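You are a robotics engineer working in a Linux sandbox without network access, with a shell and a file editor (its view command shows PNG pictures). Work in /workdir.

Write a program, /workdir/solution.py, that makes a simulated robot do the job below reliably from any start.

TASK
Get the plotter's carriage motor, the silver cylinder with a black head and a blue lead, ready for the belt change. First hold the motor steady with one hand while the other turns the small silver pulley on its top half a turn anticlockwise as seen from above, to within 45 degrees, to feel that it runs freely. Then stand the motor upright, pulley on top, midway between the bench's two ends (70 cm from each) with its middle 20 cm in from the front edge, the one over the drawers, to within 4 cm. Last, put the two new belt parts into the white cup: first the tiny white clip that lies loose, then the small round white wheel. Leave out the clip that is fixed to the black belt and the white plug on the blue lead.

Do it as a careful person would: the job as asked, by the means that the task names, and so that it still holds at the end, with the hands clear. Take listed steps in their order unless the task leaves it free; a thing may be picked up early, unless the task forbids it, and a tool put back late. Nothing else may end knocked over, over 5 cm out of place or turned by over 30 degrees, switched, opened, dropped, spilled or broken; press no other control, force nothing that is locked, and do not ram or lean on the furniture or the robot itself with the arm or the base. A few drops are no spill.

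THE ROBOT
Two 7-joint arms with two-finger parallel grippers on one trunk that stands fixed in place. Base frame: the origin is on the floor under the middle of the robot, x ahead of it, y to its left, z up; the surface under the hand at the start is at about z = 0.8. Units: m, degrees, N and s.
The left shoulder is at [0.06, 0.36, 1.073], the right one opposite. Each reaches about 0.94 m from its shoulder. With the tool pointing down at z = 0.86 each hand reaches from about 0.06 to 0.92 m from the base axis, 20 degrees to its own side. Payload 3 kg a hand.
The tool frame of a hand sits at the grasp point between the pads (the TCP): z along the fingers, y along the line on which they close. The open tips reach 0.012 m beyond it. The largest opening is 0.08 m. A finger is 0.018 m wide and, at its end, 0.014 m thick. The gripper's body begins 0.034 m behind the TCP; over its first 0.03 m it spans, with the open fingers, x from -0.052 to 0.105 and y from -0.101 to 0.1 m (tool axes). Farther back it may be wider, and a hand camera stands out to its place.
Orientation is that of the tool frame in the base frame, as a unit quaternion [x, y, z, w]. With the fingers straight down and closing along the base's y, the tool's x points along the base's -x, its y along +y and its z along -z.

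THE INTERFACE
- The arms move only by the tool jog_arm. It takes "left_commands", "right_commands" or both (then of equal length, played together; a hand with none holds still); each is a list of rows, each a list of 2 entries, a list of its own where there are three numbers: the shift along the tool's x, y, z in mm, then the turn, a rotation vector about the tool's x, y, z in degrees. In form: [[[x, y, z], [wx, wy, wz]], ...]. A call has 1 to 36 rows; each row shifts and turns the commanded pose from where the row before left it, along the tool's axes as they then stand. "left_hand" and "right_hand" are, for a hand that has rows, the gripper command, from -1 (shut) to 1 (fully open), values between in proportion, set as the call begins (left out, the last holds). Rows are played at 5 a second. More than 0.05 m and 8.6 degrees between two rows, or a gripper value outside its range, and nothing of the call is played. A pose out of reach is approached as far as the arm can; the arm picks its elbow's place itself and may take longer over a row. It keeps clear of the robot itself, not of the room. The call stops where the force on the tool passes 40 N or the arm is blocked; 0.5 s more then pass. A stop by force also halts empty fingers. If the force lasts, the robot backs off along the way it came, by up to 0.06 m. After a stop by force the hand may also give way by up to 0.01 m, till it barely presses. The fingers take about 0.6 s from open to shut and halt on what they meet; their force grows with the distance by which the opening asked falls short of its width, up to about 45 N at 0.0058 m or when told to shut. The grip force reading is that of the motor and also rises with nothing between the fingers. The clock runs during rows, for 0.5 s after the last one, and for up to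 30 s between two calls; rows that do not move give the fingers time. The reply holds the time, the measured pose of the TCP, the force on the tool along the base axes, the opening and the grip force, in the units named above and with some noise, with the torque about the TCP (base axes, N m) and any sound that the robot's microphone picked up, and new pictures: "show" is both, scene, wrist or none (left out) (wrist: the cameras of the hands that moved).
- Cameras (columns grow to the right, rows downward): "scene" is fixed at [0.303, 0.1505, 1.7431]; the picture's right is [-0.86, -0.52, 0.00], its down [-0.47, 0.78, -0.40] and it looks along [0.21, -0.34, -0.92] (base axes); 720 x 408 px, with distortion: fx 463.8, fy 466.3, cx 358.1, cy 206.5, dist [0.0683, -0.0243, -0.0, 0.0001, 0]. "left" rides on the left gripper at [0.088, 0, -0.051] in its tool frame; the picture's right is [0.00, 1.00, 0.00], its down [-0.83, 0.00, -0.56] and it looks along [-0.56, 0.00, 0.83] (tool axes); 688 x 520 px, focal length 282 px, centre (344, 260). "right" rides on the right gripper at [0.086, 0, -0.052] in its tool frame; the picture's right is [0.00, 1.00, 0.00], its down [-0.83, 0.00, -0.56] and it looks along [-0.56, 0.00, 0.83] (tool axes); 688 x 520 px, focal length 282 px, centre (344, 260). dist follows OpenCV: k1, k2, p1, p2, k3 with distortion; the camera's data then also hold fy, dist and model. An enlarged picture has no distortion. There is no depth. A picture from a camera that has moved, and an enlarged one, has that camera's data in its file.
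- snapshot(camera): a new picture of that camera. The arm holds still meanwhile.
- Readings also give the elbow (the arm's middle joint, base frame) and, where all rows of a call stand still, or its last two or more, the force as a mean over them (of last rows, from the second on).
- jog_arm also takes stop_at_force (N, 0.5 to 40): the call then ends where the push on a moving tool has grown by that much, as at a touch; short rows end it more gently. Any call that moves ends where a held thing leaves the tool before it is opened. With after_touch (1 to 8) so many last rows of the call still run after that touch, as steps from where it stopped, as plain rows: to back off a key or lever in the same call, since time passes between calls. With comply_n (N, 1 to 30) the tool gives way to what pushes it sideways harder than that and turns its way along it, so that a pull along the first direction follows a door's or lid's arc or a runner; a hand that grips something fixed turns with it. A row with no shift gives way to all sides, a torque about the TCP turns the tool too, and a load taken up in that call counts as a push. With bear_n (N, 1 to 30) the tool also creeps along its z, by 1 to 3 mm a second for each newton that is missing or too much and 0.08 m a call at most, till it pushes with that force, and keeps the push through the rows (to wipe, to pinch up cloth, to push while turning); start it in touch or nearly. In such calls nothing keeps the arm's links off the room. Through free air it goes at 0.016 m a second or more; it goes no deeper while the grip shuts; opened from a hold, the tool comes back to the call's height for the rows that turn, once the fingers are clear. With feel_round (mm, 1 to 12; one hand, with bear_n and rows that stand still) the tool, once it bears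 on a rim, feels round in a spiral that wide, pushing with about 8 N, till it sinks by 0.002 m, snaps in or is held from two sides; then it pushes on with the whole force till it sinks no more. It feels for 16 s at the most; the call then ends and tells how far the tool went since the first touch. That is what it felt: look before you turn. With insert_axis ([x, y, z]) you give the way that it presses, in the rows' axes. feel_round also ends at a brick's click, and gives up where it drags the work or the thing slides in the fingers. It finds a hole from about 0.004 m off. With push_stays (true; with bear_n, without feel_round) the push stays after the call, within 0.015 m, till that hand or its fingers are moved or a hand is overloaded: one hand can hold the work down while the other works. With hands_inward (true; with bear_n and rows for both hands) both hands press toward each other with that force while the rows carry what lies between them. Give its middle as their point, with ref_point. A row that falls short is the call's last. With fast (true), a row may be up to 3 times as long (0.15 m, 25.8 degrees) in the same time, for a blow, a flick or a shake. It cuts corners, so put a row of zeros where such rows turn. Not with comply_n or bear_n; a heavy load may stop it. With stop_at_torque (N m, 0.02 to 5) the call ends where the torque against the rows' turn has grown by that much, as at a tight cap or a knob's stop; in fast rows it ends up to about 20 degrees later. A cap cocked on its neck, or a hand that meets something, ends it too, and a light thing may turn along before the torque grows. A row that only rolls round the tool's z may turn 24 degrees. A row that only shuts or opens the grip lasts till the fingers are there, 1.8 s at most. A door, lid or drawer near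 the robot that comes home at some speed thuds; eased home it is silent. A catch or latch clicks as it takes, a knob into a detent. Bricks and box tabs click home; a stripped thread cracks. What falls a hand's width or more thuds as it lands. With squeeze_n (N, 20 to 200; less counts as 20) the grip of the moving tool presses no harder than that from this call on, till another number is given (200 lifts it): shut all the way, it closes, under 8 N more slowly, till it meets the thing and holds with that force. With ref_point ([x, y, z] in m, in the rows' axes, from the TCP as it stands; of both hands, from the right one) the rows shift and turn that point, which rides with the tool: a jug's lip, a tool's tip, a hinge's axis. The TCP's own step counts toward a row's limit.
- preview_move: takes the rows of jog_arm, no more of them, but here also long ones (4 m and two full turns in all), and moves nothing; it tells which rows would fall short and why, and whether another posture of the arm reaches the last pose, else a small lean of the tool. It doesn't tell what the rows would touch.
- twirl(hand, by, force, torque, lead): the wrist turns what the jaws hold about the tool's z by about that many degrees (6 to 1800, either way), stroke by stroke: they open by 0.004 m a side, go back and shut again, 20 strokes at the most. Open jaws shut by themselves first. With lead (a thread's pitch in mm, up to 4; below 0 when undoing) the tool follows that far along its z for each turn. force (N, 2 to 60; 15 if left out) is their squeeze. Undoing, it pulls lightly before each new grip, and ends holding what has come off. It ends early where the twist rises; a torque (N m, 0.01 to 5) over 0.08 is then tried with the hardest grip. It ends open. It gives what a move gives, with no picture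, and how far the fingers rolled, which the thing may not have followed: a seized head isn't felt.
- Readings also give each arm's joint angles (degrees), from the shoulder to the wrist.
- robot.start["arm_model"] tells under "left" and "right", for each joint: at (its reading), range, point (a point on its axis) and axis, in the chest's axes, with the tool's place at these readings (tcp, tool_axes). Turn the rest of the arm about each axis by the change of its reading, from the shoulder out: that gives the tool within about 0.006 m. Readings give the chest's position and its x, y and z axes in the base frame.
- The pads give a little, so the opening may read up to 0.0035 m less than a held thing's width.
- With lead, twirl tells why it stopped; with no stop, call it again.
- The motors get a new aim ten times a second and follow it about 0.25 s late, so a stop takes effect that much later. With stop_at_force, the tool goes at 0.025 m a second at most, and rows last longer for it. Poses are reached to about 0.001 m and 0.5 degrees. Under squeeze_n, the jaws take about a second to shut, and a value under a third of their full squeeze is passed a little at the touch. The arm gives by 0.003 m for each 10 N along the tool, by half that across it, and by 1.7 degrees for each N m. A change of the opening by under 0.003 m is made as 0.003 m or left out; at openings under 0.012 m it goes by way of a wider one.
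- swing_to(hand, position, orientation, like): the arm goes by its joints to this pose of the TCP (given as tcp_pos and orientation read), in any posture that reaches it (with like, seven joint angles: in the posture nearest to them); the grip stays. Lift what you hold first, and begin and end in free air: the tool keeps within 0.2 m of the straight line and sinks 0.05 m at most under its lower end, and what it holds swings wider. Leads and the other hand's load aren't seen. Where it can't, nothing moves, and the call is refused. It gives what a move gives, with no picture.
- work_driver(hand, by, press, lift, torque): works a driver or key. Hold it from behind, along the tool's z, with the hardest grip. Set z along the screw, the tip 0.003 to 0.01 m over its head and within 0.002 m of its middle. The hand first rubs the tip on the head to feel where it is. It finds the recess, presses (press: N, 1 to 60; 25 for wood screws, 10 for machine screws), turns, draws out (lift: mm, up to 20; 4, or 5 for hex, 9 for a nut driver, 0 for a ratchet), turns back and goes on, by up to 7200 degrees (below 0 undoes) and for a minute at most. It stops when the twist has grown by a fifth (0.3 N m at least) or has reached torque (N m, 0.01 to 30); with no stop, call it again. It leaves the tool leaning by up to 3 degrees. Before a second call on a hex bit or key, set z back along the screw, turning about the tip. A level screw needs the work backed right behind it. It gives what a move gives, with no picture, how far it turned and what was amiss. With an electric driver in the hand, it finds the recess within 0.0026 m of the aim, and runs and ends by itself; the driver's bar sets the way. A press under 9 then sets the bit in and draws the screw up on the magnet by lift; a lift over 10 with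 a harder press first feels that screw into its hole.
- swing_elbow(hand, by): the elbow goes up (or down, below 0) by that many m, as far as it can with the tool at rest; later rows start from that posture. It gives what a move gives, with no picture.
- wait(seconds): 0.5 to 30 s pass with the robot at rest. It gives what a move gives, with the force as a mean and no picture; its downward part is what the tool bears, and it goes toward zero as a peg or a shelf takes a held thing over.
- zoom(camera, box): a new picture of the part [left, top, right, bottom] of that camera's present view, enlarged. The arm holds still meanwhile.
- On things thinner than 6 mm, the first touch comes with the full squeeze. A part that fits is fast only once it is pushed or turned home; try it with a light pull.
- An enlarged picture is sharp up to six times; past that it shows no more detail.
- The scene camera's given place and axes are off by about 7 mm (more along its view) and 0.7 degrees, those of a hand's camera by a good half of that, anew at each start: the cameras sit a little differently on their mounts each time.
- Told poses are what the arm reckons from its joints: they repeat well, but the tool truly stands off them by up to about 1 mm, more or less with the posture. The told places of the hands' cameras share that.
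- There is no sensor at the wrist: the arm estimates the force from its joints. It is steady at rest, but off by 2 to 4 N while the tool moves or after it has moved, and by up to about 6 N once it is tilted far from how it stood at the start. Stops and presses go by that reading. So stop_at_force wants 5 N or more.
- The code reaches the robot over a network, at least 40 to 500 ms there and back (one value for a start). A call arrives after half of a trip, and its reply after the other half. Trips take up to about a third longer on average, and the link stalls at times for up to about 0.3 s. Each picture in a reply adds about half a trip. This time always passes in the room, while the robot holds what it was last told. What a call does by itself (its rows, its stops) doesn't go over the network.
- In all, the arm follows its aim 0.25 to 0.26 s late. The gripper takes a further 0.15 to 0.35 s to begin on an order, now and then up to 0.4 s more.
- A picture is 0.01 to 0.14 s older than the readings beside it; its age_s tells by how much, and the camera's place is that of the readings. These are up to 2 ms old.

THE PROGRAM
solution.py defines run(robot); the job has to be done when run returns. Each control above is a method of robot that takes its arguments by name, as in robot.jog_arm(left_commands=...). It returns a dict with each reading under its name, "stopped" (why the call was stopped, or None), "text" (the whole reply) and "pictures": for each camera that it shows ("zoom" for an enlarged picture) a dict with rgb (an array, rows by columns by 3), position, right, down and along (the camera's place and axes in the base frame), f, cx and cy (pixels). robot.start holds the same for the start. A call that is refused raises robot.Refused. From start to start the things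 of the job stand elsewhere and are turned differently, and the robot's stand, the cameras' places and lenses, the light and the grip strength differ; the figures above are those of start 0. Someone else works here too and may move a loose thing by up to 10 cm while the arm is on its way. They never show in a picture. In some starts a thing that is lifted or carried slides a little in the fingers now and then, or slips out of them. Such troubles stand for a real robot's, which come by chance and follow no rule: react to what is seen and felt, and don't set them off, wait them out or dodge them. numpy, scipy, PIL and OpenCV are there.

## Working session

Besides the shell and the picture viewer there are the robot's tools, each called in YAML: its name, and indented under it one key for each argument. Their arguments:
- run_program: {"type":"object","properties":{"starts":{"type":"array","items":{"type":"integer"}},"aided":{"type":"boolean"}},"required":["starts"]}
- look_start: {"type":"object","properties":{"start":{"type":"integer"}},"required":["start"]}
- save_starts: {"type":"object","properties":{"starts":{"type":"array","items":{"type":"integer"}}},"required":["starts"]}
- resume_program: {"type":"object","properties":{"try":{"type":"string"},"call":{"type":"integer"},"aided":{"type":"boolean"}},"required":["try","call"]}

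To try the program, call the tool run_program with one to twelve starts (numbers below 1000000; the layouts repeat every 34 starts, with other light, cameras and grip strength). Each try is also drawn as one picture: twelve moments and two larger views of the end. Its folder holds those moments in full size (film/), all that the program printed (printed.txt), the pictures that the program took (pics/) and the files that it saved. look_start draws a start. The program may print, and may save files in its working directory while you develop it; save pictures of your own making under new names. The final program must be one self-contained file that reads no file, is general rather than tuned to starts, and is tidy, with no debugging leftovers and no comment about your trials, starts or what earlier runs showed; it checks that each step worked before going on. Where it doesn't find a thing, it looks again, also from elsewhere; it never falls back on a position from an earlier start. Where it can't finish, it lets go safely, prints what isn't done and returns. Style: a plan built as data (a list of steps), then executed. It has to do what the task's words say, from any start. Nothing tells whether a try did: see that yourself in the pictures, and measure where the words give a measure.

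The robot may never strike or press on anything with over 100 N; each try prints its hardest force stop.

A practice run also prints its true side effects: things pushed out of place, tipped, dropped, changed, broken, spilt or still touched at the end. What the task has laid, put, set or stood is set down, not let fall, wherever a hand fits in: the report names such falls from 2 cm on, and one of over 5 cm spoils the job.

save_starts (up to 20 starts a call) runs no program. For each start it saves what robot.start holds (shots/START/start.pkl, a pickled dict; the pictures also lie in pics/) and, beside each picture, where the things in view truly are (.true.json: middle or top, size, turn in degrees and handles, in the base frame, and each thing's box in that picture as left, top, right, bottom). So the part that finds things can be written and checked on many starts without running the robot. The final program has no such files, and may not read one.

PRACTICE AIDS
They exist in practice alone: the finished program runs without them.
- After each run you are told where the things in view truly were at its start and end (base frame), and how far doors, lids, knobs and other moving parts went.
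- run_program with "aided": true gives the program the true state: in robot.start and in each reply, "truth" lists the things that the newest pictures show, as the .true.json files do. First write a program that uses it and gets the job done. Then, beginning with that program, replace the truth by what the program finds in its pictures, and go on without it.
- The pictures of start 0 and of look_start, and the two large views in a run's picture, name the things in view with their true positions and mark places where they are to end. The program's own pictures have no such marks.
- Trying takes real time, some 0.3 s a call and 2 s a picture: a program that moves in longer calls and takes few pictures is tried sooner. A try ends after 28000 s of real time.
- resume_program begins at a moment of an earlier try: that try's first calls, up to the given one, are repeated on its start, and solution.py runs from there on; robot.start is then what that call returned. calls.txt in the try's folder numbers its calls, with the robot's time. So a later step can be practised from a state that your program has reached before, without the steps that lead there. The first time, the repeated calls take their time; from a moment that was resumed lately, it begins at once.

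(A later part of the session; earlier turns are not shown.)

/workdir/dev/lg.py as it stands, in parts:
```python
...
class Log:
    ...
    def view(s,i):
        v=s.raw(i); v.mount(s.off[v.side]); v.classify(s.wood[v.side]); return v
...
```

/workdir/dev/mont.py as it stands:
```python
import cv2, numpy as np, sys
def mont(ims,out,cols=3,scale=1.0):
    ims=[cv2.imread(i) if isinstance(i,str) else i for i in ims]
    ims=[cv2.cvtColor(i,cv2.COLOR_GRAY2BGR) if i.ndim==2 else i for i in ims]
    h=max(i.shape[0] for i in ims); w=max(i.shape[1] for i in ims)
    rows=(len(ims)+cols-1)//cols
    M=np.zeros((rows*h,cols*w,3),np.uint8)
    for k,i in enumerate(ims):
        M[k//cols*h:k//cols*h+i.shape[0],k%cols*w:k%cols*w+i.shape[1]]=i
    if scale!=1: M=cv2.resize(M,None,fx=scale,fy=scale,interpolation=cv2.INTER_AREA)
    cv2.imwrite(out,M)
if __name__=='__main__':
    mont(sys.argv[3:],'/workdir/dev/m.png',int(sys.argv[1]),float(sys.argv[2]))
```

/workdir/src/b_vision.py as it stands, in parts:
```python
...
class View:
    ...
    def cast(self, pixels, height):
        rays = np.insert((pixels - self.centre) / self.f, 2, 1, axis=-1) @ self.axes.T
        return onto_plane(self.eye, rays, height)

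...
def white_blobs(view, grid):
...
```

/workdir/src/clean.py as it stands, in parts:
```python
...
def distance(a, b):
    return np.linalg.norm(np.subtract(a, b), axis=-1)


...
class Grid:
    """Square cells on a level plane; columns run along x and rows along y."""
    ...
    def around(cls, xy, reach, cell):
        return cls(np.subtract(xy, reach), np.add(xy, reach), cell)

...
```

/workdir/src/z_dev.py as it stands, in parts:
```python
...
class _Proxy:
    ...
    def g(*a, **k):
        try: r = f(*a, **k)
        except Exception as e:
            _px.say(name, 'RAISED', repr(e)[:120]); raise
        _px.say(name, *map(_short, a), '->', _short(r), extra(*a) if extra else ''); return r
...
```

```bash
cd /workdir && cat src/e_job.py src/z_dev.py
```

```text
# --------------------------------------------------------------------- job

# Camera places for a look over the whole bench, as x, y, height and pitch, and shifts for further looks.
SURVEY = {
    "left": [(0.30, 0.45, 0.45, -14), (0.33, 0.12, 0.35, -22), (0.60, 0.25, 0.37, -22)],
    "right": [(0.30, -0.45, 0.45, -14), (0.33, -0.18, 0.35, -22), (0.60, -0.32, 0.37, -22), (0.60, -0.03, 0.37, -22)],
}
SURVEY_SHIFTS = [(0, 0), (0.03, -0.04), (-0.03, 0.05), (0.05, -0.08)]
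STROKE = 45
PULLEY_OPENING = 0.032
# The least area (mm2) that each part adds to what shows in the cup.
LEAST_AREA = {"clip": 30, "wheel": 130}


class Job:
    """What is known of the bench, and the steps of the job."""

    def __init__(self, robot):
        self.robot = robot
        self.left, self.right = self.arms = Arm(robot, "left"), Arm(robot, "right")
        self.surveys = 0
        self.views, self.seen = [], []
        self.bench = self.clutter = self.motor = self.pulley = self.cup = self.contents = self.first_mark = None
        self.turned = 0
        self.loads, self.last_seen = {}, {}
        self.area_without, self.released = {}, set()

    # ---- looking

    def alone(self, arm):
        """The arm, with the other one out of its way unless that holds something."""
        for other in self.arms:
            if other is not arm and other not in self.loads:
                other.park()
        return arm

    def free_arms(self):
        return [arm for arm in self.arms if arm not in self.loads]

    def survey(self):
        """Look the whole bench over, each time from other places."""
        shift = SURVEY_SHIFTS[self.surveys % len(SURVEY_SHIFTS)]
        self.surveys += 1
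        self.views = []
        for arm in self.free_arms():
            self.alone(arm).ready()
            if arm.opening < 0.078:
                arm.open(0.08)
            views = []
            for x, y, height, pitch in SURVEY[arm.side]:
                pose = camera_pose(np.add((x, y), shift), height, 0, pitch)
                if arm.reaches([pose]):
                    arm.move([pose])
                    views.append(arm.picture())
            if not views:
                raise Failed(f"the {arm.side} hand cannot get a view of the bench")
            if arm.offset is None:
                arm.calibrate(views)
            self.views += map(arm.interpret, views)
        self.bench = self.bench or find_bench(self.views)
        if self.bench is None:
            raise Failed("the bench's edges were not found")
        self.clutter = clutter(self.views, self.bench)
        self.seen = sightings(self.views, self.bench)
        self.tell_from_clutter()

    def tell_from_clutter(self):
        for thing, reach in ((self.motor, 0.05), (self.cup, 0.06)):
            if thing:
                self.clutter = self.clutter[distance(self.clutter[:, :2], thing.xy) > reach]
                self.seen = [(eye, blob) for eye, blob in self.seen if not hides(thing, eye, blob.xy)]

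    def look_down_on(self, xy, height):
        """A free arm and its view from straight above the place, or (None, None)."""
        for arm in sorted(self.free_arms(), key=lambda a: distance(a.shoulder[:2], xy) + 0.08 * a.sign):
            view = self.alone(arm).look_down_on(xy, height)
            if view:
                return arm, view
        return None, None

    def locate(self, name, shape, known, turns=(0,)):
        """A tall thing, the arm above it and its view: where it was, else wherever a survey suggests."""
        def guesses():
            if known:
                yield known
            for again in range(3):
                if again or known:
                    self.survey()
                yield from likely_places(self.views, self.bench, shape, turns[::3], 3)

        for guess in guesses():
            for _ in range(3):
                arm, view = self.look_down_on(guess.xy, shape.level + 0.22)
                guess = view and view.find(guess, 0.13, turns)
                if not guess or guess.score < 0.6:
                    break
                if distance(guess.xy, view.eye[:2]) < 0.02:
                    return guess, arm, view
        raise Failed(f"the {name} was not found")

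    def locate_motor(self):
        self.motor = self.locate("motor", MOTOR, self.motor, np.arange(0, 360, 5))[0]
        self.tell_from_clutter()

    def locate_cup(self):
        """Find the cup and look at what lies in it."""
        self.cup, arm, view = self.locate("cup", CUP, self.cup)
        self.contents = cup_contents(arm.magnify(view, at_height(self.cup.xy, 0), 0.06), self.cup)
        self.tell_from_clutter()

    def locate_part(self, name):
        """The part as seen from above and points on whatever lies round it, or None."""
        for again in range(3):
            if again:
                self.survey()
            places = [blob.xy for blob in sorted(small_things(self.seen), key=lambda b: unlikeness(b, name))[:5]]
            if name in self.last_seen and not again:
                places = [self.last_seen[name]]
            ruled_out = []
            for xy in places:
                found = self.search_round(xy, name, ruled_out)
                if found:
                    self.last_seen[name] = found[0].xy
                    return found
        return None

    def search_round(self, xy, name, ruled_out):
        """Look closely at the small white things near a place; those that are not the part are ruled out."""
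        for _ in range(5):
            arm, view = self.look_down_on(xy, 0.27)
            blobs = [blob for blob in (white_blobs(view, Grid.around(xy, 0.16, 0.0007)) if view else [])
                     if misfit(blob, name)[0] < 0.008 and all(distance(blob.xy, other) > 0.012 for other in ruled_out)]
            if not blobs:
                break
            xy = min(blobs, key=lambda blob: unlikeness(blob, name)).xy
            if distance(xy, view.eye[:2]) < 0.015:
                close = white_blobs(arm.magnify(view, at_height(xy, 0), 0.045), Grid.around(xy, 0.03, 0.00025))
                parts = [part for part in (as_part(blob, name, self.motor) for blob in close) if part]
                if parts:
                    part = max(parts, key=lambda found: found.score)
                    return part, surroundings(view, part, (self.motor, self.cup))
                ruled_out.append(xy)
        return None

    def confirm(self, arm, name, thing, least, slack):
        """The thing as the hand's camera sees it now; it must still be about where it was."""
        found = arm.look().find(thing, 2 * slack)
        if found.score < least or distance(found.xy, thing.xy) > slack:
            raise Failed(f"the {name} is no longer where it was")
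        return found

    def obstacles(self, without=None, lowest=0.02):
        """Points on all that stands on the bench, but for one thing."""
        points = self.clutter[self.clutter[:, 2] > BENCH_Z + lowest - 0.001]
        things = [Thing(SMALL_THING, blob.xy) for blob in small_things(self.seen) if blob.sightings > 1]
        if without:
            points = points[distance(points[:, :2], without.xy) > 0.025]
            things = [thing for thing in things if distance(thing.xy, without.xy) > 0.015]
        things += [thing for thing in (self.motor, self.cup) if thing is not without]
        return np.vstack([points, *(thing.skin() for thing in things)])

    def take_stock(self):
        self.survey()
        self.locate_cup()

    # ---- holding and letting go

    def check_grip(self, arm):
        if arm.is_empty():
            raise Failed(f"the {self.loads[arm].name} slipped out")

    def carry(self, arm, way):
        try:
            arm.move(way, step=0.02)
        finally:
            self.last_seen[self.loads[arm].name] = arm.pose.p[:2]
        self.check_grip(arm)

    def set_down(self, arm, xy):
        """Lower the load till it stands on the bench, and let it go."""
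        arm.creep(Pose(at_height(xy, self.loads[arm].hang - 0.001), arm.aim.R), step=0.002)
        arm.open(arm.gap)
        del self.loads[arm]
        arm.withdraw()

    def let_go(self):
        """Put down what the hands hold and get them clear of the bench."""
        for arm in (self.right, self.left):
            if arm.is_empty():
                self.loads.pop(arm, None)
            elif arm not in self.loads:
                arm.open(arm.gap)
            elif self.loads[arm].name == "motor":
                self.set_down(arm, arm.aim.p)
            else:
                self.set_aside(arm, arm.aim.p[:2])
            arm.withdraw()

    # ---- the motor

    def motor_goal(self):
        """Where the motor's axis has to stand."""
        middle = (spin(UP, self.motor.yaw) @ MOTOR_MIDDLE)[:2]
        return self.bench.front + GOAL_INSET * self.bench.inward - middle

    def hold_motor(self):
        arm = self.left
        if arm in self.loads:
            return
        self.locate_motor()
        self.alone(arm).ready()
        arm.open(0.08)
        for hold in hold_options(self.motor, self.obstacles(without=self.motor))[:10]:
            pose, goal = hold_pose(self.motor.xy, hold), hold_pose(self.motor_goal(), hold)
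            try:
                arm.swing(raised(backed(pose, 0.07)), HOLD_JOINTS)
            except self.robot.Refused:
                continue
            if arm.reaches([backed(pose, 0.07), pose, goal, backed(goal, 0.07), raised(backed(goal, 0.07))]):
                break
        else:
            raise Failed("the motor cannot be reached from the side")
        seen = self.confirm(arm, "motor", self.motor, 0.45, 0.008)
        pose = hold_pose((seen.xy + self.motor.xy) / 2, hold)
        arm.move([backed(pose, 0.07)], step=0.02)
        self.confirm(arm, "motor", self.motor, 0.45, 0.01)
        if arm.creep(pose):
            raise Failed("the hand met something on its way to the motor")
        self.confirm(arm, "motor", self.motor, 0.25, 0.01)
        if abs(arm.shut(40) - BARREL_WIDTH) > 0.005:
            raise Failed("the fingers did not close on the motor's barrel")
        self.loads[arm] = Load("motor", BARREL_WIDTH, 0.025, arm.pose)

    def read_turn(self, facing):
        """Look at the held motor from above and update where its pulley is and how far it has turned."""
        view = self.right.look_down_on(self.motor.xy, MOTOR.level + 0.20, facing)
        found = view and view.find(self.motor, 0.015, np.arange(-15, 16, 3))
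        if not found or found.score < 0.35:
            raise Failed("the held motor cannot be seen from above")
        self.motor = found
        close = self.right.magnify(view, at_height(found.xy, PULLEY.level), 0.03)
        self.pulley = close.find(Thing(PULLEY, found.xy), 0.01)
        if self.pulley.score < 0.5:
            raise Failed("the pulley was not found")
        mark = pulley_mark(close, self.pulley)
        if mark is not None and self.first_mark is None:
            self.first_mark = mark - found.yaw - self.turned
        elif mark is not None:
            self.turned += wrap(mark - found.yaw - self.first_mark - self.turned)

    def stroke_pulley(self, angle, facing):
        """Turn the pulley by the angle, in strokes with a new grip for each."""
        arm, count = self.right, int(abs(angle) / (STROKE + 3)) + 1
        step = angle / count

        def route(middle):
            first, last = (turn_pose(self.pulley.xy, middle + side * step / 2) for side in (-1, 1))
            return [raised(backed(first, 0.05)), backed(first, 0.03), first, last, backed(last, 0.07)]

        middle = arm.first_in_reach([(abs(turn), facing + turn) for turn in (0, 12, -8, 24, 34)], route)
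        if middle is None:
            raise Failed("the pulley is out of reach")
        entry, near, first, last, _ = route(middle)
        arm.open(PULLEY_OPENING)
        arm.move([entry, near], step=0.02)
        if arm.creep(first):
            raise Failed("the hand met something on its way to the pulley")
        for stroke in range(count):
            if stroke:
                arm.move([first])
            if abs(arm.shut(20) - PULLEY_WIDTH) > 0.004:
                raise Failed("the fingers did not close on the pulley")
            self.check_grip(self.left)
            arm.jog(arm.rows([last], 0.02, 6))
            self.turned += wrap(attitude(arm.pose)[0] - attitude(first)[0])
            arm.open(PULLEY_OPENING)
        arm.withdraw()

    def turn_pulley(self, angle):
        self.hold_motor()
        facing = attitude(self.left.pose)[0] + 168
        self.read_turn(facing)
        for _ in range(3):
            if abs(angle - self.turned) < 18:
                return
            self.stroke_pulley(angle - self.turned, facing)
            self.read_turn(facing)
        if abs(angle - self.turned) > 30:
            raise Failed(f"the pulley has turned by {self.turned:.0f} degrees")

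    def motor_spot(self):
        """The goal, shifted a little if that leaves more room to the things beside it."""
        goal, points = self.motor_goal(), self.obstacles(without=self.motor)
        spots = [goal + reach * heading(a)[:2] for reach in (0, 0.008, 0.015) for a in range(0, 360, 45)]
        return min(spots, key=lambda xy: distance(xy, goal) + 2 * max(0, 0.07 - distance(points[:, :2], xy).min()))

    def motor_stands(self):
        """Whether the motor stands free and upright at its place."""
        if self.left in self.loads:
            return False
        self.locate_motor()
        return distance(self.motor.xy, self.motor_goal()) < 0.026

    def stand_motor(self):
        if self.motor_stands():
            return
        self.hold_motor()
        arm = self.alone(self.left)
        spot, points = self.motor_spot(), self.obstacles(without=self.motor, lowest=0.01)
        end = moved(arm.aim, np.r_[spot - self.motor.xy, 0])
        self.carry(arm, low_way(arm, [arm.aim, end], self.loads[arm], points, 0.008, 0.004))
        self.motor = replace(self.motor, xy=spot)
        self.set_down(arm, end.p)
        if not self.motor_stands():
            raise Failed("the motor does not stand at its place")

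    # ---- the parts

    def pick(self, name, part, around):
        """Take the part, if possible with a hand that also reaches the cup, and return that arm."""
        points = nearby(np.vstack([self.obstacles(without=part), around]), part.xy, 0.25)
        options = {arm: grasp_options(arm, part, points) for arm in self.arms}

        def effort(arm):
            axes = tool_axes(bearing(self.cup.xy - arm.shoulder[:2]), 0)
            strain = max(arm.strain(Pose(at_height(self.cup.xy, height), axes)) for height in (0.03, 0.1))
            return min((cost for cost, _ in options[arm]), default=np.inf) + (strain ** 2 if strain < 1 else 2.5)

        def route(grasp):
            return [raised(backed(grasp.pose, 0.12)), backed(grasp.pose, 0.12), backed(grasp.pose, 0.06), grasp.pose]

        for arm in sorted(self.arms, key=effort):
            self.alone(arm).ready()
            grasp = arm.first_in_reach(options[arm], route)
            if grasp:
                break
        else:
            raise Failed(f"the {name} is out of reach")
        arm.open(grasp.opening)
        arm.move(route(grasp)[:1])
        arm.move(route(grasp)[1:-1], step=0.02)
        seen = self.confirm(arm, name, part, 0.15, 0.009)
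        pose = moved(grasp.pose, np.r_[(seen.xy - part.xy) / 2, 0])
        if arm.creep(pose) and distance(arm.pose.p, pose.p) > 0.003:
            raise Failed(f"the hand met something on its way to the {name}")
        width = arm.shut(25)
        if not 0.003 < width < max(part.shape.size) + 0.004:
            raise Failed(f"the fingers did not close on the {name}")
        self.loads[arm] = Load(name, width, 0.013, arm.pose)
        self.area_without.setdefault(name, self.contents.area)
        self.seen = [(eye, blob) for eye, blob in self.seen if distance(blob.xy, part.xy) > 0.017]
        self.clutter = self.clutter[distance(self.clutter[:, :2], part.xy) > 0.025]
        return arm

    def carry_to(self, arm, ends, points):
        """Carry the load to just short of the first of the end poses that can be reached; returns that, or None."""
        load = self.loads[arm]
        start = load.backed_clear(arm.aim, points) if load.rise_needed(arm.aim, points, 0.005) > 0 else arm.aim
        for end in ends:
            options = carry_options(arm, self.bench, start, load.backed_clear(end, points), load, points)
            way = arm.first_in_reach(options, lambda poses: [start, *poses[::4], poses[-1], end], 4)
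            if way:
                self.carry(arm, [start, *way])
                return end
        return None

    def set_aside(self, arm, towards):
        """Put the load down on the free spot nearest to a place, where both hands reach it."""
        load, points = self.loads[arm], self.obstacles(lowest=0)
        grid, top = bench_grid(self.bench, 0.03, margin=0.09)
        spots = [xy for xy in grid.xy[top]
                 if all(either.strain(Pose(at_height(xy, 0.02), TOOL_DOWN)) < 0.9 for either in self.arms)]
        spots.sort(key=lambda xy: distance(xy, towards) + 10 * max(0, 0.07 - distance(points[:, :2], xy).min()))
        ends = []
        for xy, turn in itertools.product(spots[:12], (0, -45, 45)):
            turn += bearing(xy - arm.shoulder[:2]) - bearing(load.origin.p - arm.shoulder)
            ends.append(Pose(at_height(xy, load.hang), spin(UP, turn) @ load.origin.R))
        ends = [end for end in ends if approach_room(end, arm.gap, nearby(points, end.p[:2], 0.2)) > 0.008]
        end = self.carry_to(arm, [*ends, load.origin], self.obstacles())
        if end is None:
            raise Failed(f"there is no way to put the {load.name} down")
        self.set_down(arm, end.p)

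    def carry_to_cup(self, arm):
        """Bring the load above the cup; returns the pose in which to let it go, or None if that is out of reach."""
        load = self.loads[arm]
        for _ in range(4):
            options = drop_options(arm, self.cup, self.contents, load, self.obstacles(without=self.cup))
            ends = [pose for _, pose in sorted(options, key=lambda option: option[0])[:8]]
            rim_level = Grid.around(self.cup.xy, 0.14, 0.014).points(CUP.level).reshape(-1, 3)
            end = self.carry_to(arm, ends, np.vstack([self.obstacles(), nearby(rim_level, self.cup.xy, 0.14)]))
            if end is None:
                return None
            found = arm.look().find(self.cup, 0.12)
            if found.score > 0.45 and distance(found.xy, self.cup.xy) < 0.007:
                return moved(end, np.r_[found.xy - self.cup.xy, 0])
            if found.score <= 0.45:
                view = arm.look_down_on(self.cup.xy, CUP.level + 0.22)
                found = view and view.find(self.cup, 0.13)
                if not found or found.score < 0.55:
                    break
            self.cup = found
        raise Failed("the cup is no longer where it was")

    def release_in_cup(self, arm, pose):
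        """Go down into the cup, ease the grip there, and open wider where the cup leaves room for that."""
        load = self.loads[arm]
        arm.creep(pose)
        self.check_grip(arm)
        if arm.pose.p[2] - load.hang > BENCH_Z + CUP.level - 0.015:
            raise Failed(f"the {load.name} did not go down into the cup")
        arm.open(max(0.012, load.width + RELEASE))
        del self.loads[arm]
        self.released.add(load.name)
        way_out = [backed(arm.aim, length) for length in np.arange(0, 0.05, 0.002)]
        arm.move([first_fit_in_cup(self.cup, way_out, WIDE_RELEASE + 0.002)], step=0.005)
        arm.open(WIDE_RELEASE)
        arm.withdraw()

    def shows_in_cup(self, name):
        self.locate_cup()
        return self.contents.area > self.area_without.get(name, np.inf) + LEAST_AREA[name]

    def put_in_cup(self, name):
        for _ in range(4):
            if self.shows_in_cup(name):
                return
            found = self.locate_part(name)
            if not found and name in self.released:
                print(f"The {name} was let go in the cup and is nowhere on the bench, but it does not show clearly.")
                return
            if not found:
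                raise Failed(f"the {name} was not found")
            arm = self.pick(name, *found)
            pose = self.carry_to_cup(arm)
            if pose:
                self.release_in_cup(arm, pose)
            else:
                self.set_aside(arm, (self.last_seen[name] + self.cup.xy) / 2)
        raise Failed(f"the {name} is not in the cup")

    def clear_hands(self):
        for arm in self.arms:
            arm.park()


Step = namedtuple("Step", "text action arguments", defaults=((),))

PLAN = [
    Step("look the bench over", Job.take_stock),
    Step("hold the motor steady", Job.hold_motor),
    Step("turn the pulley half a turn anticlockwise", Job.turn_pulley, (180,)),
    Step("stand the motor at its place", Job.stand_motor),
    Step("look the bench over again", Job.survey),
    Step("put the clip into the cup", Job.put_in_cup, ("clip",)),
    Step("put the wheel into the cup", Job.put_in_cup, ("wheel",)),
    Step("see that the motor still stands at its place", Job.stand_motor),
    Step("get the hands clear", Job.clear_hands),
]
ATTEMPTS = 8


def attempt(job, action, *arguments):
    """Do something; returns what went wrong, or None."""
    try:
        action(job, *arguments)
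    except (Failed, job.robot.Refused) as trouble:
        return str(trouble)
    return None


def run(robot):
    job = Job(robot)
    for number, step in enumerate(PLAN):
        for _ in range(ATTEMPTS):
            trouble = attempt(job, step.action, *step.arguments)
            if trouble is None:
                break
            print(f"{step.text}: {trouble}")
            for _ in range(3):
                if attempt(job, Job.let_go) is None:
                    break
        else:
            print("Not done: " + "; ".join(later.text for later in PLAN[number:]))
            return
    print("The job is done.")


# ==== dev harness
import pickle as _pk, traceback as _tb, time as _time
_run = run
class _Proxy:
    def __init__(s, robot):
        s._r = robot; s.start = robot.start; s.Refused = robot.Refused; s.log = []; s.txt = open('log.txt', 'w'); s.clock = 0; s.all = {}
        s._keep('start', {}, robot.start)
    def _keep(s, name, kw, r):
        d = dict(r); d['pictures'] = {k: {a: (cv2.imencode('.png', b)[1] if a == 'rgb' else b) for a, b in p.items()} for k, p in r.get('pictures', {}).items()}
        s.log.append((name, kw, d)); s.clock = r.get('clock', s.clock)
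        for t in r.get('truth', []):
            o = s.all.get(t['name'])
            if o and 'centre' in t and 'screw' not in t['name'] and t['name'] not in ('tension spring', 'motor pulley', 'motor lead') and np.linalg.norm(np.array(o['centre']) - t['centre']) > 0.002:
                s.say('   TRUTH', t['name'], t['centre'], t.get('yaw'), t.get('tilt'), 'moved %.0f' % (1000 * np.linalg.norm(np.array(o['centre']) - t['centre'])))
            s.all[t['name']] = t
    def say(s, *a):
        print(f'[{len(s.log)-1} {s.clock:.0f}s]', *a, file=s.txt, flush=True)
    def __getattr__(s, name):
        f = getattr(s._r, name)
        def call(**kw):
            try: r = f(**kw)
            except s.Refused as e:
                s.log.append((name, kw, {'refused': str(e)})); s.say('REFUSED', name, e); raise
            s._keep(name, kw, r)
            if r.get('stopped'): s.say('STOP', r['stopped'][:110])
            if name == 'preview_move' and 'every row is in reach' not in r['text']: s.say('  preview:', r['text'][:200].replace('\n', ' '))
            if 'heard' in r.get('text', '') or 'sound' in r.get('text', ''): s.say('SOUND', [l for l in r['text'].split('\n') if 'heard' in l or 'sound' in l])
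            return r
        return call
def _short(x):
    if isinstance(x, Thing): return f'T({x.xy[0]:.4f},{x.xy[1]:.4f},{float(x.yaw):.0f},s{x.score:.2f})'
    if isinstance(x, Arm): return x.side
    if isinstance(x, Pose): return f'P({x.p[0]:.3f},{x.p[1]:.3f},{x.p[2]:.3f},f{attitude(x)[0]:.0f},p{attitude(x)[1]:.0f})'
    if isinstance(x, Grasp): return f'G({_short(x.pose)},{x.opening:.3f})'
    if isinstance(x, (float, np.floating)): return f'{x:.4f}'
    if isinstance(x, np.ndarray): return str(x.round(4)) if x.size < 5 else f'<{len(x)}>'
    if isinstance(x, (View, Job, Shape)): return '_'
    if isinstance(x, (tuple, list)): return '(' + ','.join(map(_short, x)) + ')' if len(x) < 4 or not isinstance(x[0], Pose) else f'[{len(x)} {_short(x[0])}..{_short(x[-1])}]'
    return str(x)[:40]
_px = None
def _trace(owner, name, extra=None):
    f = getattr(owner, name) if owner else globals()[name]
    def g(*a, **k):
        try: r = f(*a, **k)
        except Exception as e:
            _px.say(name, 'RAISED', repr(e)[:120]); raise
        _px.say(name, *map(_short, a), '->', _short(r), extra(*a) if extra else ''); return r
    setattr(owner, name, g) if owner else globals().__setitem__(name, g)
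for _n in ('locate', 'locate_part', 'motor_spot', 'carry_to', 'set_down', 'let_go'): _trace(Job, _n)
_trace(Job, 'survey', lambda j: f'bench {j.bench.front.round(4)} blobs ' + ' '.join(f'{b.xy.round(3)}x{b.sightings}' for b in small_things(j.seen)))
_trace(Job, 'read_turn', lambda j, f: f'turned {j.turned:.1f} first {j.first_mark}')
_trace(View, 'find'); _trace(Job, 'locate_cup', lambda j: f'area {j.contents.area:.0f} at {j.contents.places.mean(0).round(3) if len(j.contents.places) else None}'); _trace(Job, 'pick'); _trace(Job, 'set_aside'); _trace(None, 'camera_offset')
_trace(None, 'as_part', lambda b, n, m: '')
for _n in ('shut', 'creep', 'swing', 'open'): _trace(Arm, _n, lambda a, *r: f'at {_short(a.pose)} w {a.opening:.4f} F {a.reading[a.side+"_ft_force"]}')
_trace(Job, 'carry', lambda j, a, w: f'top {max(p.p[2] for p in w):.3f} w {a.opening:.4f} at {_short(a.pose)}')
def run(robot):
    global _px
    _px = _Proxy(robot); t = _time.time()
    try: _run(_px)
    except Exception: _tb.print_exc()
    finally:
        _pk.dump(_px.log, open('log.pkl', 'wb'))
        print(f'clock {_px.clock:.0f} calls {len(_px.log)} real {_time.time()-t:.0f}')
```

```bash
cd /workdir/dev && cat ed.py lg.py q6.py x2.py
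```

```text
def sub(f,a,b,n=1):
    f='/workdir/src/'+f
    s=open(f).read(); assert s.count(a)>=1,(f,a[:60]); s=s.replace(a,b) if n==0 else s.replace(a,b,n); open(f,'w').write(s)
def cut(f,a,b,new=''):
    f='/workdir/src/'+f
    s=open(f).read(); i=s.index(a); j=s.index(b,i); open(f,'w').write(s[:i]+new+s[j:])
import pickle, numpy as np, cv2, sys, os
np.set_printoptions(precision=4, suppress=True, linewidth=170)
exec(''.join(open(f'/workdir/src/{f}.py').read() for f in 'a_shapes b_vision c_arm d_plan e_job'.split()))
from mont import mont
class Log:
    def __init__(s,run):
        s.L=pickle.load(open(f'/workdir/runs/{run}/log.pkl','rb')); s.off={}; s.wood={}
        for h,n in (('left',3),('right',4)):
            idx=[i for i,(nm,kw,d) in enumerate(s.L) if nm=='snapshot' and kw['camera']==h][:n]
            vs=[s.raw(i) for i in idx]; s.off[h],c=camera_offset(vs)
            for v in vs: v.mount(s.off[h])
            s.wood[h]=np.median(np.vstack([v.wood_samples() for v in vs]),0)
    def state(s,i):
        while 'left_tcp_pos' not in s.L[i][2] or s.L[i][0] in('snapshot','zoom','preview_move'): i-=1
        return s.L[i][2]
    def raw(s,i):
        nm,kw,d=s.L[i]; h=kw['camera']; p=dict(d['pictures'].get('zoom') or d['pictures'][h]); p['rgb']=cv2.imdecode(p['rgb'],1)
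        st=s.state(i); v=View(p,Pose(np.array(st[h+'_tcp_pos']),Rotation.from_quat(st[h+'_orientation']).as_matrix()),st[h+'_width'])
        v.rgb=p['rgb']; v.side=h; return v
    def view(s,i):
        v=s.raw(i); v.mount(s.off[v.side]); v.classify(s.wood[v.side]); return v
    def truth(s,i,name):
        for nm,kw,d in s.L[i::-1]:
            for t in d.get('truth',[]):
                if t['name']==name: return t
def bgr(v): return np.ascontiguousarray(v.rgb[...,::-1])
if __name__=='__main__':
    # lg.py cols scale looks run:idx,idx ...
    ims=[]
    for a in sys.argv[4:]:
        run,idx=a.split(':'); g=Log(run)
        for i in map(int,idx.split(',')):
            v=g.view(i)
            for look in sys.argv[3].split(','):
                im=bgr(v) if look=='rgb' else cv2.cvtColor((np.where(v.free,v.looks[look.replace('_',' ')],0.3)*255).clip(0,255).astype(np.uint8),8)
                im=im.copy(); cv2.putText(im,f'{run} {i}',(5,25),0,0.8,(0,0,255),2); ims.append(im)
    mont(ims,'/workdir/dev/m.png',int(sys.argv[1]),float(sys.argv[2]))
# brightness stats of blobs in top views
from lg import *
import lg,glob
src=open('/workdir/src/b_vision.py').read().replace('"thing": thing,','"thing": thing, "rel": light, "grey": grey,')
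exec(src,lg.__dict__); white_blobs=lg.white_blobs
for run in sorted(glob.glob('/workdir/runs/010_*'))+['/workdir/runs/008_start16','/workdir/runs/008_start20']:
    name=os.path.basename(run); g=Log(name); seen=set()
    for i,(nm,kw,d) in enumerate(g.L):
        if nm!='zoom': continue
        v=g.view(i); c=v.cast(np.array([344.,260]),0.011)
        if v.eye[2]>1.09 or v.f<1400: continue
        for b in white_blobs(v,Grid.around(c,0.03,0.00025)):
            T={t['name']:t for t in d['truth']}
            k=min((t for t in T.values() if 'centre' in t),key=lambda t:distance(t['centre'][:2],b.xy))['name']
            key=(k,tuple(b.xy.round(2)))
            if key in seen: continue
            seen.add(key)
            gr=Grid.around(b.xy,0.004,0.0005); r=v.sample('rel',gr.points(0.011))
            print(name[4:],i,'%-18s'%k[:18],(b.size*1000).round(1),'d%.0f b%.0f c%.2f'%(b.dark,b.blue,b.crowded),np.nanpercentile(r,[10,50,90]).round(2))

# experiment: zoom on every small white thing, then stage drops
def _exp(robot):
    job = Job(robot); job.take_stock(); job.locate_motor()
    rng = np.random.default_rng(int(robot.start['left_tcp_pos'][0] * 1e6))
    T = robot.all
    spots = [b.xy for b in small_things(job.seen)]
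    for n, t in list(T.items()):
        if n in ('new belt clip', 'felt oiler', 'foam swab', 'dusting brush', 'star screwdriver'): spots.append(np.array(t['centre'][:2]))
    done = []
    for xy in spots:
        arm, view = job.look_down_on(xy, 0.27)
        if not view: continue
        for b in white_blobs(view, Grid.around(xy, 0.16, 0.0007)):
            if not on_bench(job.bench, b.xy, 0.005) or any(distance(b.xy, o) < 0.015 for o in done) or min(misfit(b, n)[0] for n in PARTS) > 0.008: continue
            done.append(b.xy)
            arm, v = job.look_down_on(b.xy, 0.27)
            if v: arm.magnify(v, at_height(b.xy, 0), 0.045)
    robot.say('STAGE')
    for name in ('clip', 'wheel'):
        for k in range(3):
            try:
                found = job.locate_part(name)
                if not found: print(name, 'not found'); break
                arm = job.pick(name, *found)
                a = arm.aim; up = backed(a, 0.06)
                home = np.array([job.bench.front[0] + 0.13, -0.25 if name == 'clip' else 0.22]) - up.p[:2]
                tilt = Pose(up.p + np.r_[0.3 * home, 0.02], tool_axes(attitude(a)[0], rng.choice([-35, 0, 25])))
                arm.move([up, tilt], step=0.02)
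                job.last_seen[name] = arm.pose.p[:2]; del job.loads[arm]
                arm.jog([[[0, 12, 0], [0, 0, 0]]] * 4, **{arm.side + '_hand': 0}); arm.gap = 0.04; arm.withdraw()
            except Failed as e:
                print(name, e); attempt(job, Job.let_go)
        job.locate_part(name)
_run = _exp
```

```bash
cd /workdir/dev && cat > q8.py <<'EOF'
# blob stats for all part zooms
from lg import *
import lg,glob
rows=[]
for run in sorted(sum((glob.glob(f'/workdir/runs/{p}*') for p in sys.argv[1:]),[])):
    name=os.path.basename(run)
    try: g=Log(name)
    except Exception as e: print(name,e); continue
    seen=set()
    for i,(nm,kw,d) in enumerate(g.L):
        if nm!='zoom': continue
        v=g.view(i); c=v.cast(np.array([344.,260]),0.011)
        if v.eye[2]>1.09 or v.f<1400: continue
        for b in white_blobs(v,Grid.around(c,0.03,0.00025)):
            T={t['name']:t for t in d.get('truth',[])}
            if not T: continue
            t=min((t for t in T.values() if 'centre' in t),key=lambda t:distance(t['centre'][:2],b.xy)); k=t['name']
            key=(k,tuple(b.xy.round(2)))
            if key in seen: continue
            seen.add(key)
            rows.append((k,name,i,b,t))
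for k,name,i,b,t in sorted(rows,key=lambda r:r[0]):
    print('%-18s'%k[:18],name[2:],i,(b.size*1000).round(1),'f%.2f d%.0f b%.0f c%.2f'%(b.fill,b.dark,b.blue,b.crowded),'off%.0f'%(1000*distance(t['centre'][:2],b.xy)),'z%.3f'%t['centre'][2],t.get('tilt'))
EOF
python3 q8.py 011 010
```

```text
dusting brush      0_start23 150 [22.6 20.9] f0.98 d125 b0 c0.33 off40 z0.804 0
dusting brush      0_start23 192 [22.6 20.9] f0.98 d125 b0 c0.33 off40 z0.804 0
dusting brush      1_start41 67 [22.  20.4] f0.99 d124 b0 c0.33 off43 z0.804 0
dusting brush      1_start44 68 [22.2 20.7] f0.99 d124 b0 c0.33 off37 z0.804 0
dusting brush      1_start45 77 [22.2 20.5] f0.99 d126 b0 c0.34 off39 z0.804 0
dusting brush      1_start47 71 [22.  20.4] f0.98 d125 b0 c0.34 off38 z0.804 0
dusting brush      1_start49 71 [22.3 20.5] f0.98 d125 b0 c0.34 off41 z0.804 0
dusting brush      1_start51 68 [22.3 20.3] f0.98 d124 b0 c0.34 off39 z0.804 0
dusting brush      1_start53 71 [22.1 20.3] f0.98 d124 b0 c0.34 off40 z0.804 0
dusting brush      1_start55 64 [22.2 20.7] f0.99 d126 b0 c0.34 off39 z0.804 0
foam swab          1_start41 77 [28.6 20.1] f0.96 d85 b24 c0.26 off49 z0.806 1
foam swab          1_start44 75 [28.9 19.9] f0.97 d85 b23 c0.27 off44 z0.806 1
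foam swab          1_start45 67 [29.1 19.9] f0.96 d88 b26 c0.27 off46 z0.806 1
foam swab          1_start45 111 [20.1 19.1] f0.92 d133 b0 c0.40 off56 z0.806 1
foam swab          1_start47 64 [28.6 19.6] f0.97 d84 b26 c0.26 off47 z0.806 1
foam swab          1_start49 57 [28.6 19.9] f0.97 d90 b22 c0.28 off47 z0.806 1
foam swab          1_start51 75 [28.6 19.9] f0.97 d90 b30 c0.28 off46 z0.806 1
foam swab          1_start53 64 [28.6 19.9] f0.97 d89 b23 c0.27 off46 z0.806 1
foam swab          1_start55 57 [28.6 19.9] f0.97 d3 b34 c0.14 off48 z0.806 1
motor lead plug    0_start23 140 [18.4 12.3] f0.97 d12 b4 c0.04 off2 z0.806 90
motor lead plug    1_start41 57 [18.5 12.4] f0.98 d12 b5 c0.04 off2 z0.806 90
motor lead plug    1_start44 54 [18.4 12.4] f0.98 d11 b3 c0.04 off0 z0.806 90
motor lead plug    1_start45 50 [18.4 12.1] f0.98 d13 b5 c0.04 off0 z0.806 90
motor lead plug    1_start45 292 [18.4 12.1] f0.98 d12 b4 c0.04 off5 z0.806 90
motor lead plug    1_start47 48 [18.2 12.2] f0.97 d12 b4 c0.04 off0 z0.806 90
motor lead plug    1_start47 347 [12.8 12.6] f0.96 d11 b5 c0.09 off4 z0.806 90
motor lead plug    1_start49 47 [18.1 12.1] f0.99 d12 b3 c0.04 off2 z0.806 90
motor lead plug    1_start51 45 [18.2 12.3] f0.98 d11 b5 c0.04 off3 z0.806 90
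motor lead plug    1_start53 47 [18.1 12.1] f0.99 d12 b4 c0.04 off1 z0.806 90
motor lead plug    1_start55 39 [18.6 12.2] f0.97 d12 b2 c0.04 off1 z0.806 90
motor lead plug    1_start55 92 [18.7 12.3] f0.97 d12 b2 c0.04 off3 z0.806 90
new belt clip      1_start41 104 [16.4  9.1] f0.98 d34 b0 c0.09 off3 z0.810 0
new belt clip      1_start44 85 [16.4  9.4] f0.98 d22 b0 c0.07 off3 z0.810 0
new belt clip      1_start44 196 [16.9  9.6] f0.97 d17 b0 c0.05 off2 z0.810 0
new belt clip      1_start45 84 [16.1  9.1] f0.98 d33 b0 c0.09 off1 z0.810 0
new belt clip      1_start47 88 [16.9  9.4] f0.96 d37 b1 c0.09 off2 z0.810 0
new belt clip      1_start47 176 [15.9  9.1] f0.98 d30 b0 c0.08 off2 z0.810 0
new belt clip      1_start49 91 [16.9  9.6] f0.95 d36 b1 c0.11 off1 z0.810 0
new belt clip      1_start51 84 [16.4  9.4] f0.98 d41 b1 c0.10 off2 z0.810 0
new belt clip      1_start53 88 [16.6  9.6] f0.96 d48 b1 c0.12 off3 z0.810 0
new belt clip      1_start55 76 [17.1  9.6] f0.96 d19 b1 c0.05 off3 z0.810 0
spare belt clip    0_start12 113 [16.3  8.9] f0.91 d0 b0 c0.07 off1 z0.810 0
spare belt clip    0_start14 113 [16.2  9.4] f0.97 d0 b0 c0.00 off2 z0.810 0
spare belt clip    0_start14 161 [21.6  9.8] f0.79 d0 b0 c0.00 off1 z0.808 90
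spare belt clip    0_start16 113 [15.8  9.2] f0.96 d0 b0 c0.00 off3 z0.810 0
spare belt clip    0_start2 113 [15.9  8.4] f0.90 d0 b0 c0.01 off2 z0.810 0
spare belt clip    0_start20 113 [16.1  9.2] f0.86 d0 b0 c0.00 off4 z0.810 0
spare belt clip    0_start23 113 [15.8  9.3] f0.96 d0 b0 c0.00 off4 z0.810 0
spare belt clip    0_start24 113 [16.   9.3] f0.98 d0 b0 c0.00 off3 z0.810 0
spare belt clip    0_start29 113 [16.   9.2] f0.97 d0 b0 c0.00 off3 z0.810 0
spare belt clip    0_start5 113 [16.   9.4] f0.97 d0 b0 c0.00 off1 z0.810 0
spare belt clip    0_start6 113 [15.8  9.2] f0.97 d0 b0 c0.01 off1 z0.810 0
spare belt clip    0_start8 125 [16.1  9.1] f0.97 d0 b0 c0.00 off2 z0.810 0
spare belt clip    0_start9 113 [15.8  9.1] f0.97 d2 b0 c0.01 off0 z0.810 0
spare belt clip    1_start41 42 [16.   9.3] f0.97 d0 b0 c0.00 off2 z0.810 0
spare belt clip    1_start41 134 [21.1 16.2] f0.94 d0 b0 c0.00 off2 z0.804 90
spare belt clip    1_start41 151 [16.1  9.4] f0.97 d0 b0 c0.00 off2 z0.810 0
spare belt clip    1_start41 165 [16.   9.4] f0.97 d0 b0 c0.00 off2 z0.810 0
spare belt clip    1_start44 39 [16.1  9.4] f0.97 d0 b0 c0.00 off1 z0.810 0
spare belt clip    1_start44 132 [21.1 16.2] f0.94 d0 b0 c0.00 off1 z0.804 90
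spare belt clip    1_start44 132 [22.4  5. ] f0.79 d31 b0 c0.16 off34 z0.804 90
spare belt clip    1_start44 148 [21.1 16.5] f0.93 d57 b0 c0.19 off3 z0.804 90
spare belt clip    1_start44 266 [21.1 16.3] f0.94 d26 b0 c0.08 off2 z0.804 90
spare belt clip    1_start45 57 [15.9  9.2] f0.96 d0 b0 c0.00 off1 z0.810 0
spare belt clip    1_start45 124 [16.2  9.4] f0.97 d0 b0 c0.00 off4 z0.810 0
spare belt clip    1_start45 141 [21.2 16.3] f0.93 d0 b0 c0.00 off5 z0.804 90
spare belt clip    1_start45 192 [21.6  9.4] f0.78 d34 b0 c0.12 off1 z0.808 90
spare belt clip    1_start47 39 [16.   9.2] f0.97 d0 b0 c0.00 off1 z0.810 0
spare belt clip    1_start47 121 [37.4 15.9] f0.80 d18 b0 c0.26 off26 z0.804 90
spare belt clip    1_start47 121 [20.7 16.2] f0.93 d9 b0 c0.05 off1 z0.804 90
spare belt clip    1_start49 64 [16.1  9.2] f0.97 d0 b0 c0.00 off1 z0.810 0
spare belt clip    1_start49 124 [20.9 16. ] f0.94 d0 b0 c0.00 off2 z0.804 90
spare belt clip    1_start49 141 [21.1 16.2] f0.94 d0 b0 c0.00 off2 z0.804 90
spare belt clip    1_start49 158 [21.  16.1] f0.94 d0 b0 c0.00 off2 z0.804 90
spare belt clip    1_start51 61 [16.1  9.2] f0.97 d0 b0 c0.00 off2 z0.810 0
spare belt clip    1_start51 136 [20.8 15.7] f0.94 d0 b0 c0.10 off2 z0.804 90
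spare belt clip    1_start51 153 [21. 16.] f0.94 d0 b0 c0.01 off1 z0.804 90
spare belt clip    1_start51 194 [20.9 16. ] f0.94 d0 b0 c0.00 off2 z0.804 90
spare belt clip    1_start53 57 [16.1  9. ] f0.96 d0 b0 c0.00 off1 z0.810 0
spare belt clip    1_start53 131 [21.4  9.4] f0.80 d0 b0 c0.00 off0 z0.808 90
spare belt clip    1_start53 148 [21.4  9.4] f0.79 d0 b0 c0.00 off1 z0.808 90
spare belt clip    1_start53 165 [16.   9.2] f0.97 d0 b0 c0.00 off1 z0.810 0
spare belt clip    1_start55 53 [16.   9.3] f0.97 d0 b0 c0.03 off2 z0.810 0
spare belt clip    1_start55 99 [16.   9.4] f0.97 d0 b0 c0.05 off3 z0.810 0
spare belt clip    1_start55 116 [21.  16.2] f0.94 d0 b0 c0.00 off2 z0.804 90
spare belt clip    1_start55 132 [21.  16.2] f0.94 d0 b0 c0.00 off3 z0.804 90
spare belt clip    1_start55 149 [20.9 16.2] f0.94 d0 b0 c0.00 off1 z0.804 90
spare idler pulley 0_start12 142 [23.4 23.1] f0.79 d0 b0 c0.00 off1 z0.807 0
spare idler pulley 0_start14 190 [23.4 23.1] f0.79 d0 b0 c0.00 off3 z0.807 0
spare idler pulley 0_start16 142 [23.5 23.5] f0.79 d0 b0 c0.00 off1 z0.807 0
spare idler pulley 0_start2 143 [23.6 23.4] f0.79 d0 b0 c0.00 off0 z0.807 0
spare idler pulley 0_start20 142 [23.4 23.1] f0.80 d0 b0 c0.00 off3 z0.807 0
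spare idler pulley 0_start20 191 [23.6 23.3] f0.79 d0 b0 c0.00 off2 z0.807 0
spare idler pulley 0_start24 140 [23.4 23.4] f0.80 d0 b0 c0.00 off2 z0.807 0
spare idler pulley 0_start29 150 [23.5 23.5] f0.79 d11 b13 c0.04 off2 z0.807 0
spare idler pulley 0_start5 140 [23.6 23.6] f0.80 d0 b0 c0.00 off0 z0.807 0
spare idler pulley 0_start6 142 [23.1 23.1] f0.80 d0 b0 c0.00 off1 z0.807 0
spare idler pulley 0_start8 152 [23.6 23.4] f0.79 d0 b0 c0.00 off3 z0.807 0
spare idler pulley 0_start9 140 [23.5 23.3] f0.79 d0 b0 c0.00 off1 z0.807 0
spare idler pulley 1_start41 51 [23.6 23.5] f0.80 d0 b0 c0.00 off1 z0.807 0
spare idler pulley 1_start41 205 [23.6 23.4] f0.79 d0 b0 c0.00 off2 z0.807 0
spare idler pulley 1_start41 220 [23.6 23.4] f0.79 d0 b0 c0.00 off0 z0.807 0
spare idler pulley 1_start44 48 [23.5 23.3] f0.79 d0 b0 c0.00 off1 z0.807 0
spare idler pulley 1_start44 413 [23.4 23.4] f0.80 d0 b0 c0.00 off1 z0.807 0
spare idler pulley 1_start44 434 [23.9 22.2] f0.89 d0 b0 c0.00 off1 z0.810 108
spare idler pulley 1_start44 490 [36.4 10.9] f0.90 d61 b0 c0.25 off28 z0.810 108
spare idler pulley 1_start44 490 [20.3 20.3] f0.81 d17 b0 c0.03 off3 z0.810 108
spare idler pulley 1_start45 44 [23.4 23.1] f0.79 d0 b0 c0.00 off1 z0.807 0
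spare idler pulley 1_start47 54 [23.6 23.4] f0.79 d0 b0 c0.00 off1 z0.807 0
spare idler pulley 1_start47 311 [23.6 23.4] f0.80 d0 b0 c0.00 off0 z0.807 0
spare idler pulley 1_start47 328 [23.4 23.4] f0.79 d0 b0 c0.00 off2 z0.807 0
spare idler pulley 1_start47 347 [23.4 23.4] f0.79 d29 b30 c0.11 off1 z0.807 0
spare idler pulley 1_start49 41 [23.1 23.1] f0.80 d0 b0 c0.00 off0 z0.807 0
spare idler pulley 1_start49 181 [23.6 21.5] f0.90 d0 b0 c0.00 off2 z0.810 108
spare idler pulley 1_start49 198 [23.5 23.3] f0.79 d0 b0 c0.00 off1 z0.807 0
spare idler pulley 1_start49 215 [23.4 23.1] f0.80 d0 b0 c0.00 off2 z0.807 0
spare idler pulley 1_start51 41 [23.6 23.5] f0.79 d0 b0 c0.00 off3 z0.807 0
spare idler pulley 1_start51 221 [23.6 23.4] f0.79 d0 b0 c0.00 off3 z0.807 0
spare idler pulley 1_start53 41 [23.6 23.4] f0.80 d0 b0 c0.00 off1 z0.807 0
spare idler pulley 1_start53 189 [23.6 23.4] f0.80 d0 b0 c0.00 off1 z0.807 0
spare idler pulley 1_start53 210 [23.6 23.4] f0.80 d0 b0 c0.00 off1 z0.807 0
spare idler pulley 1_start53 228 [23.8 23.6] f0.79 d0 b0 c0.00 off1 z0.807 0
spare idler pulley 1_start55 43 [23.6 23.4] f0.79 d0 b0 c0.00 off2 z0.807 0
spare idler pulley 1_start55 170 [24.1 23.6] f0.79 d0 b0 c0.00 off4 z0.807 0
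spare idler pulley 1_start55 190 [24.2 24. ] f0.79 d0 b0 c0.00 off2 z0.807 180
spare idler pulley 1_start55 211 [23.6 23.4] f0.79 d0 b0 c0.00 off1 z0.807 0
```

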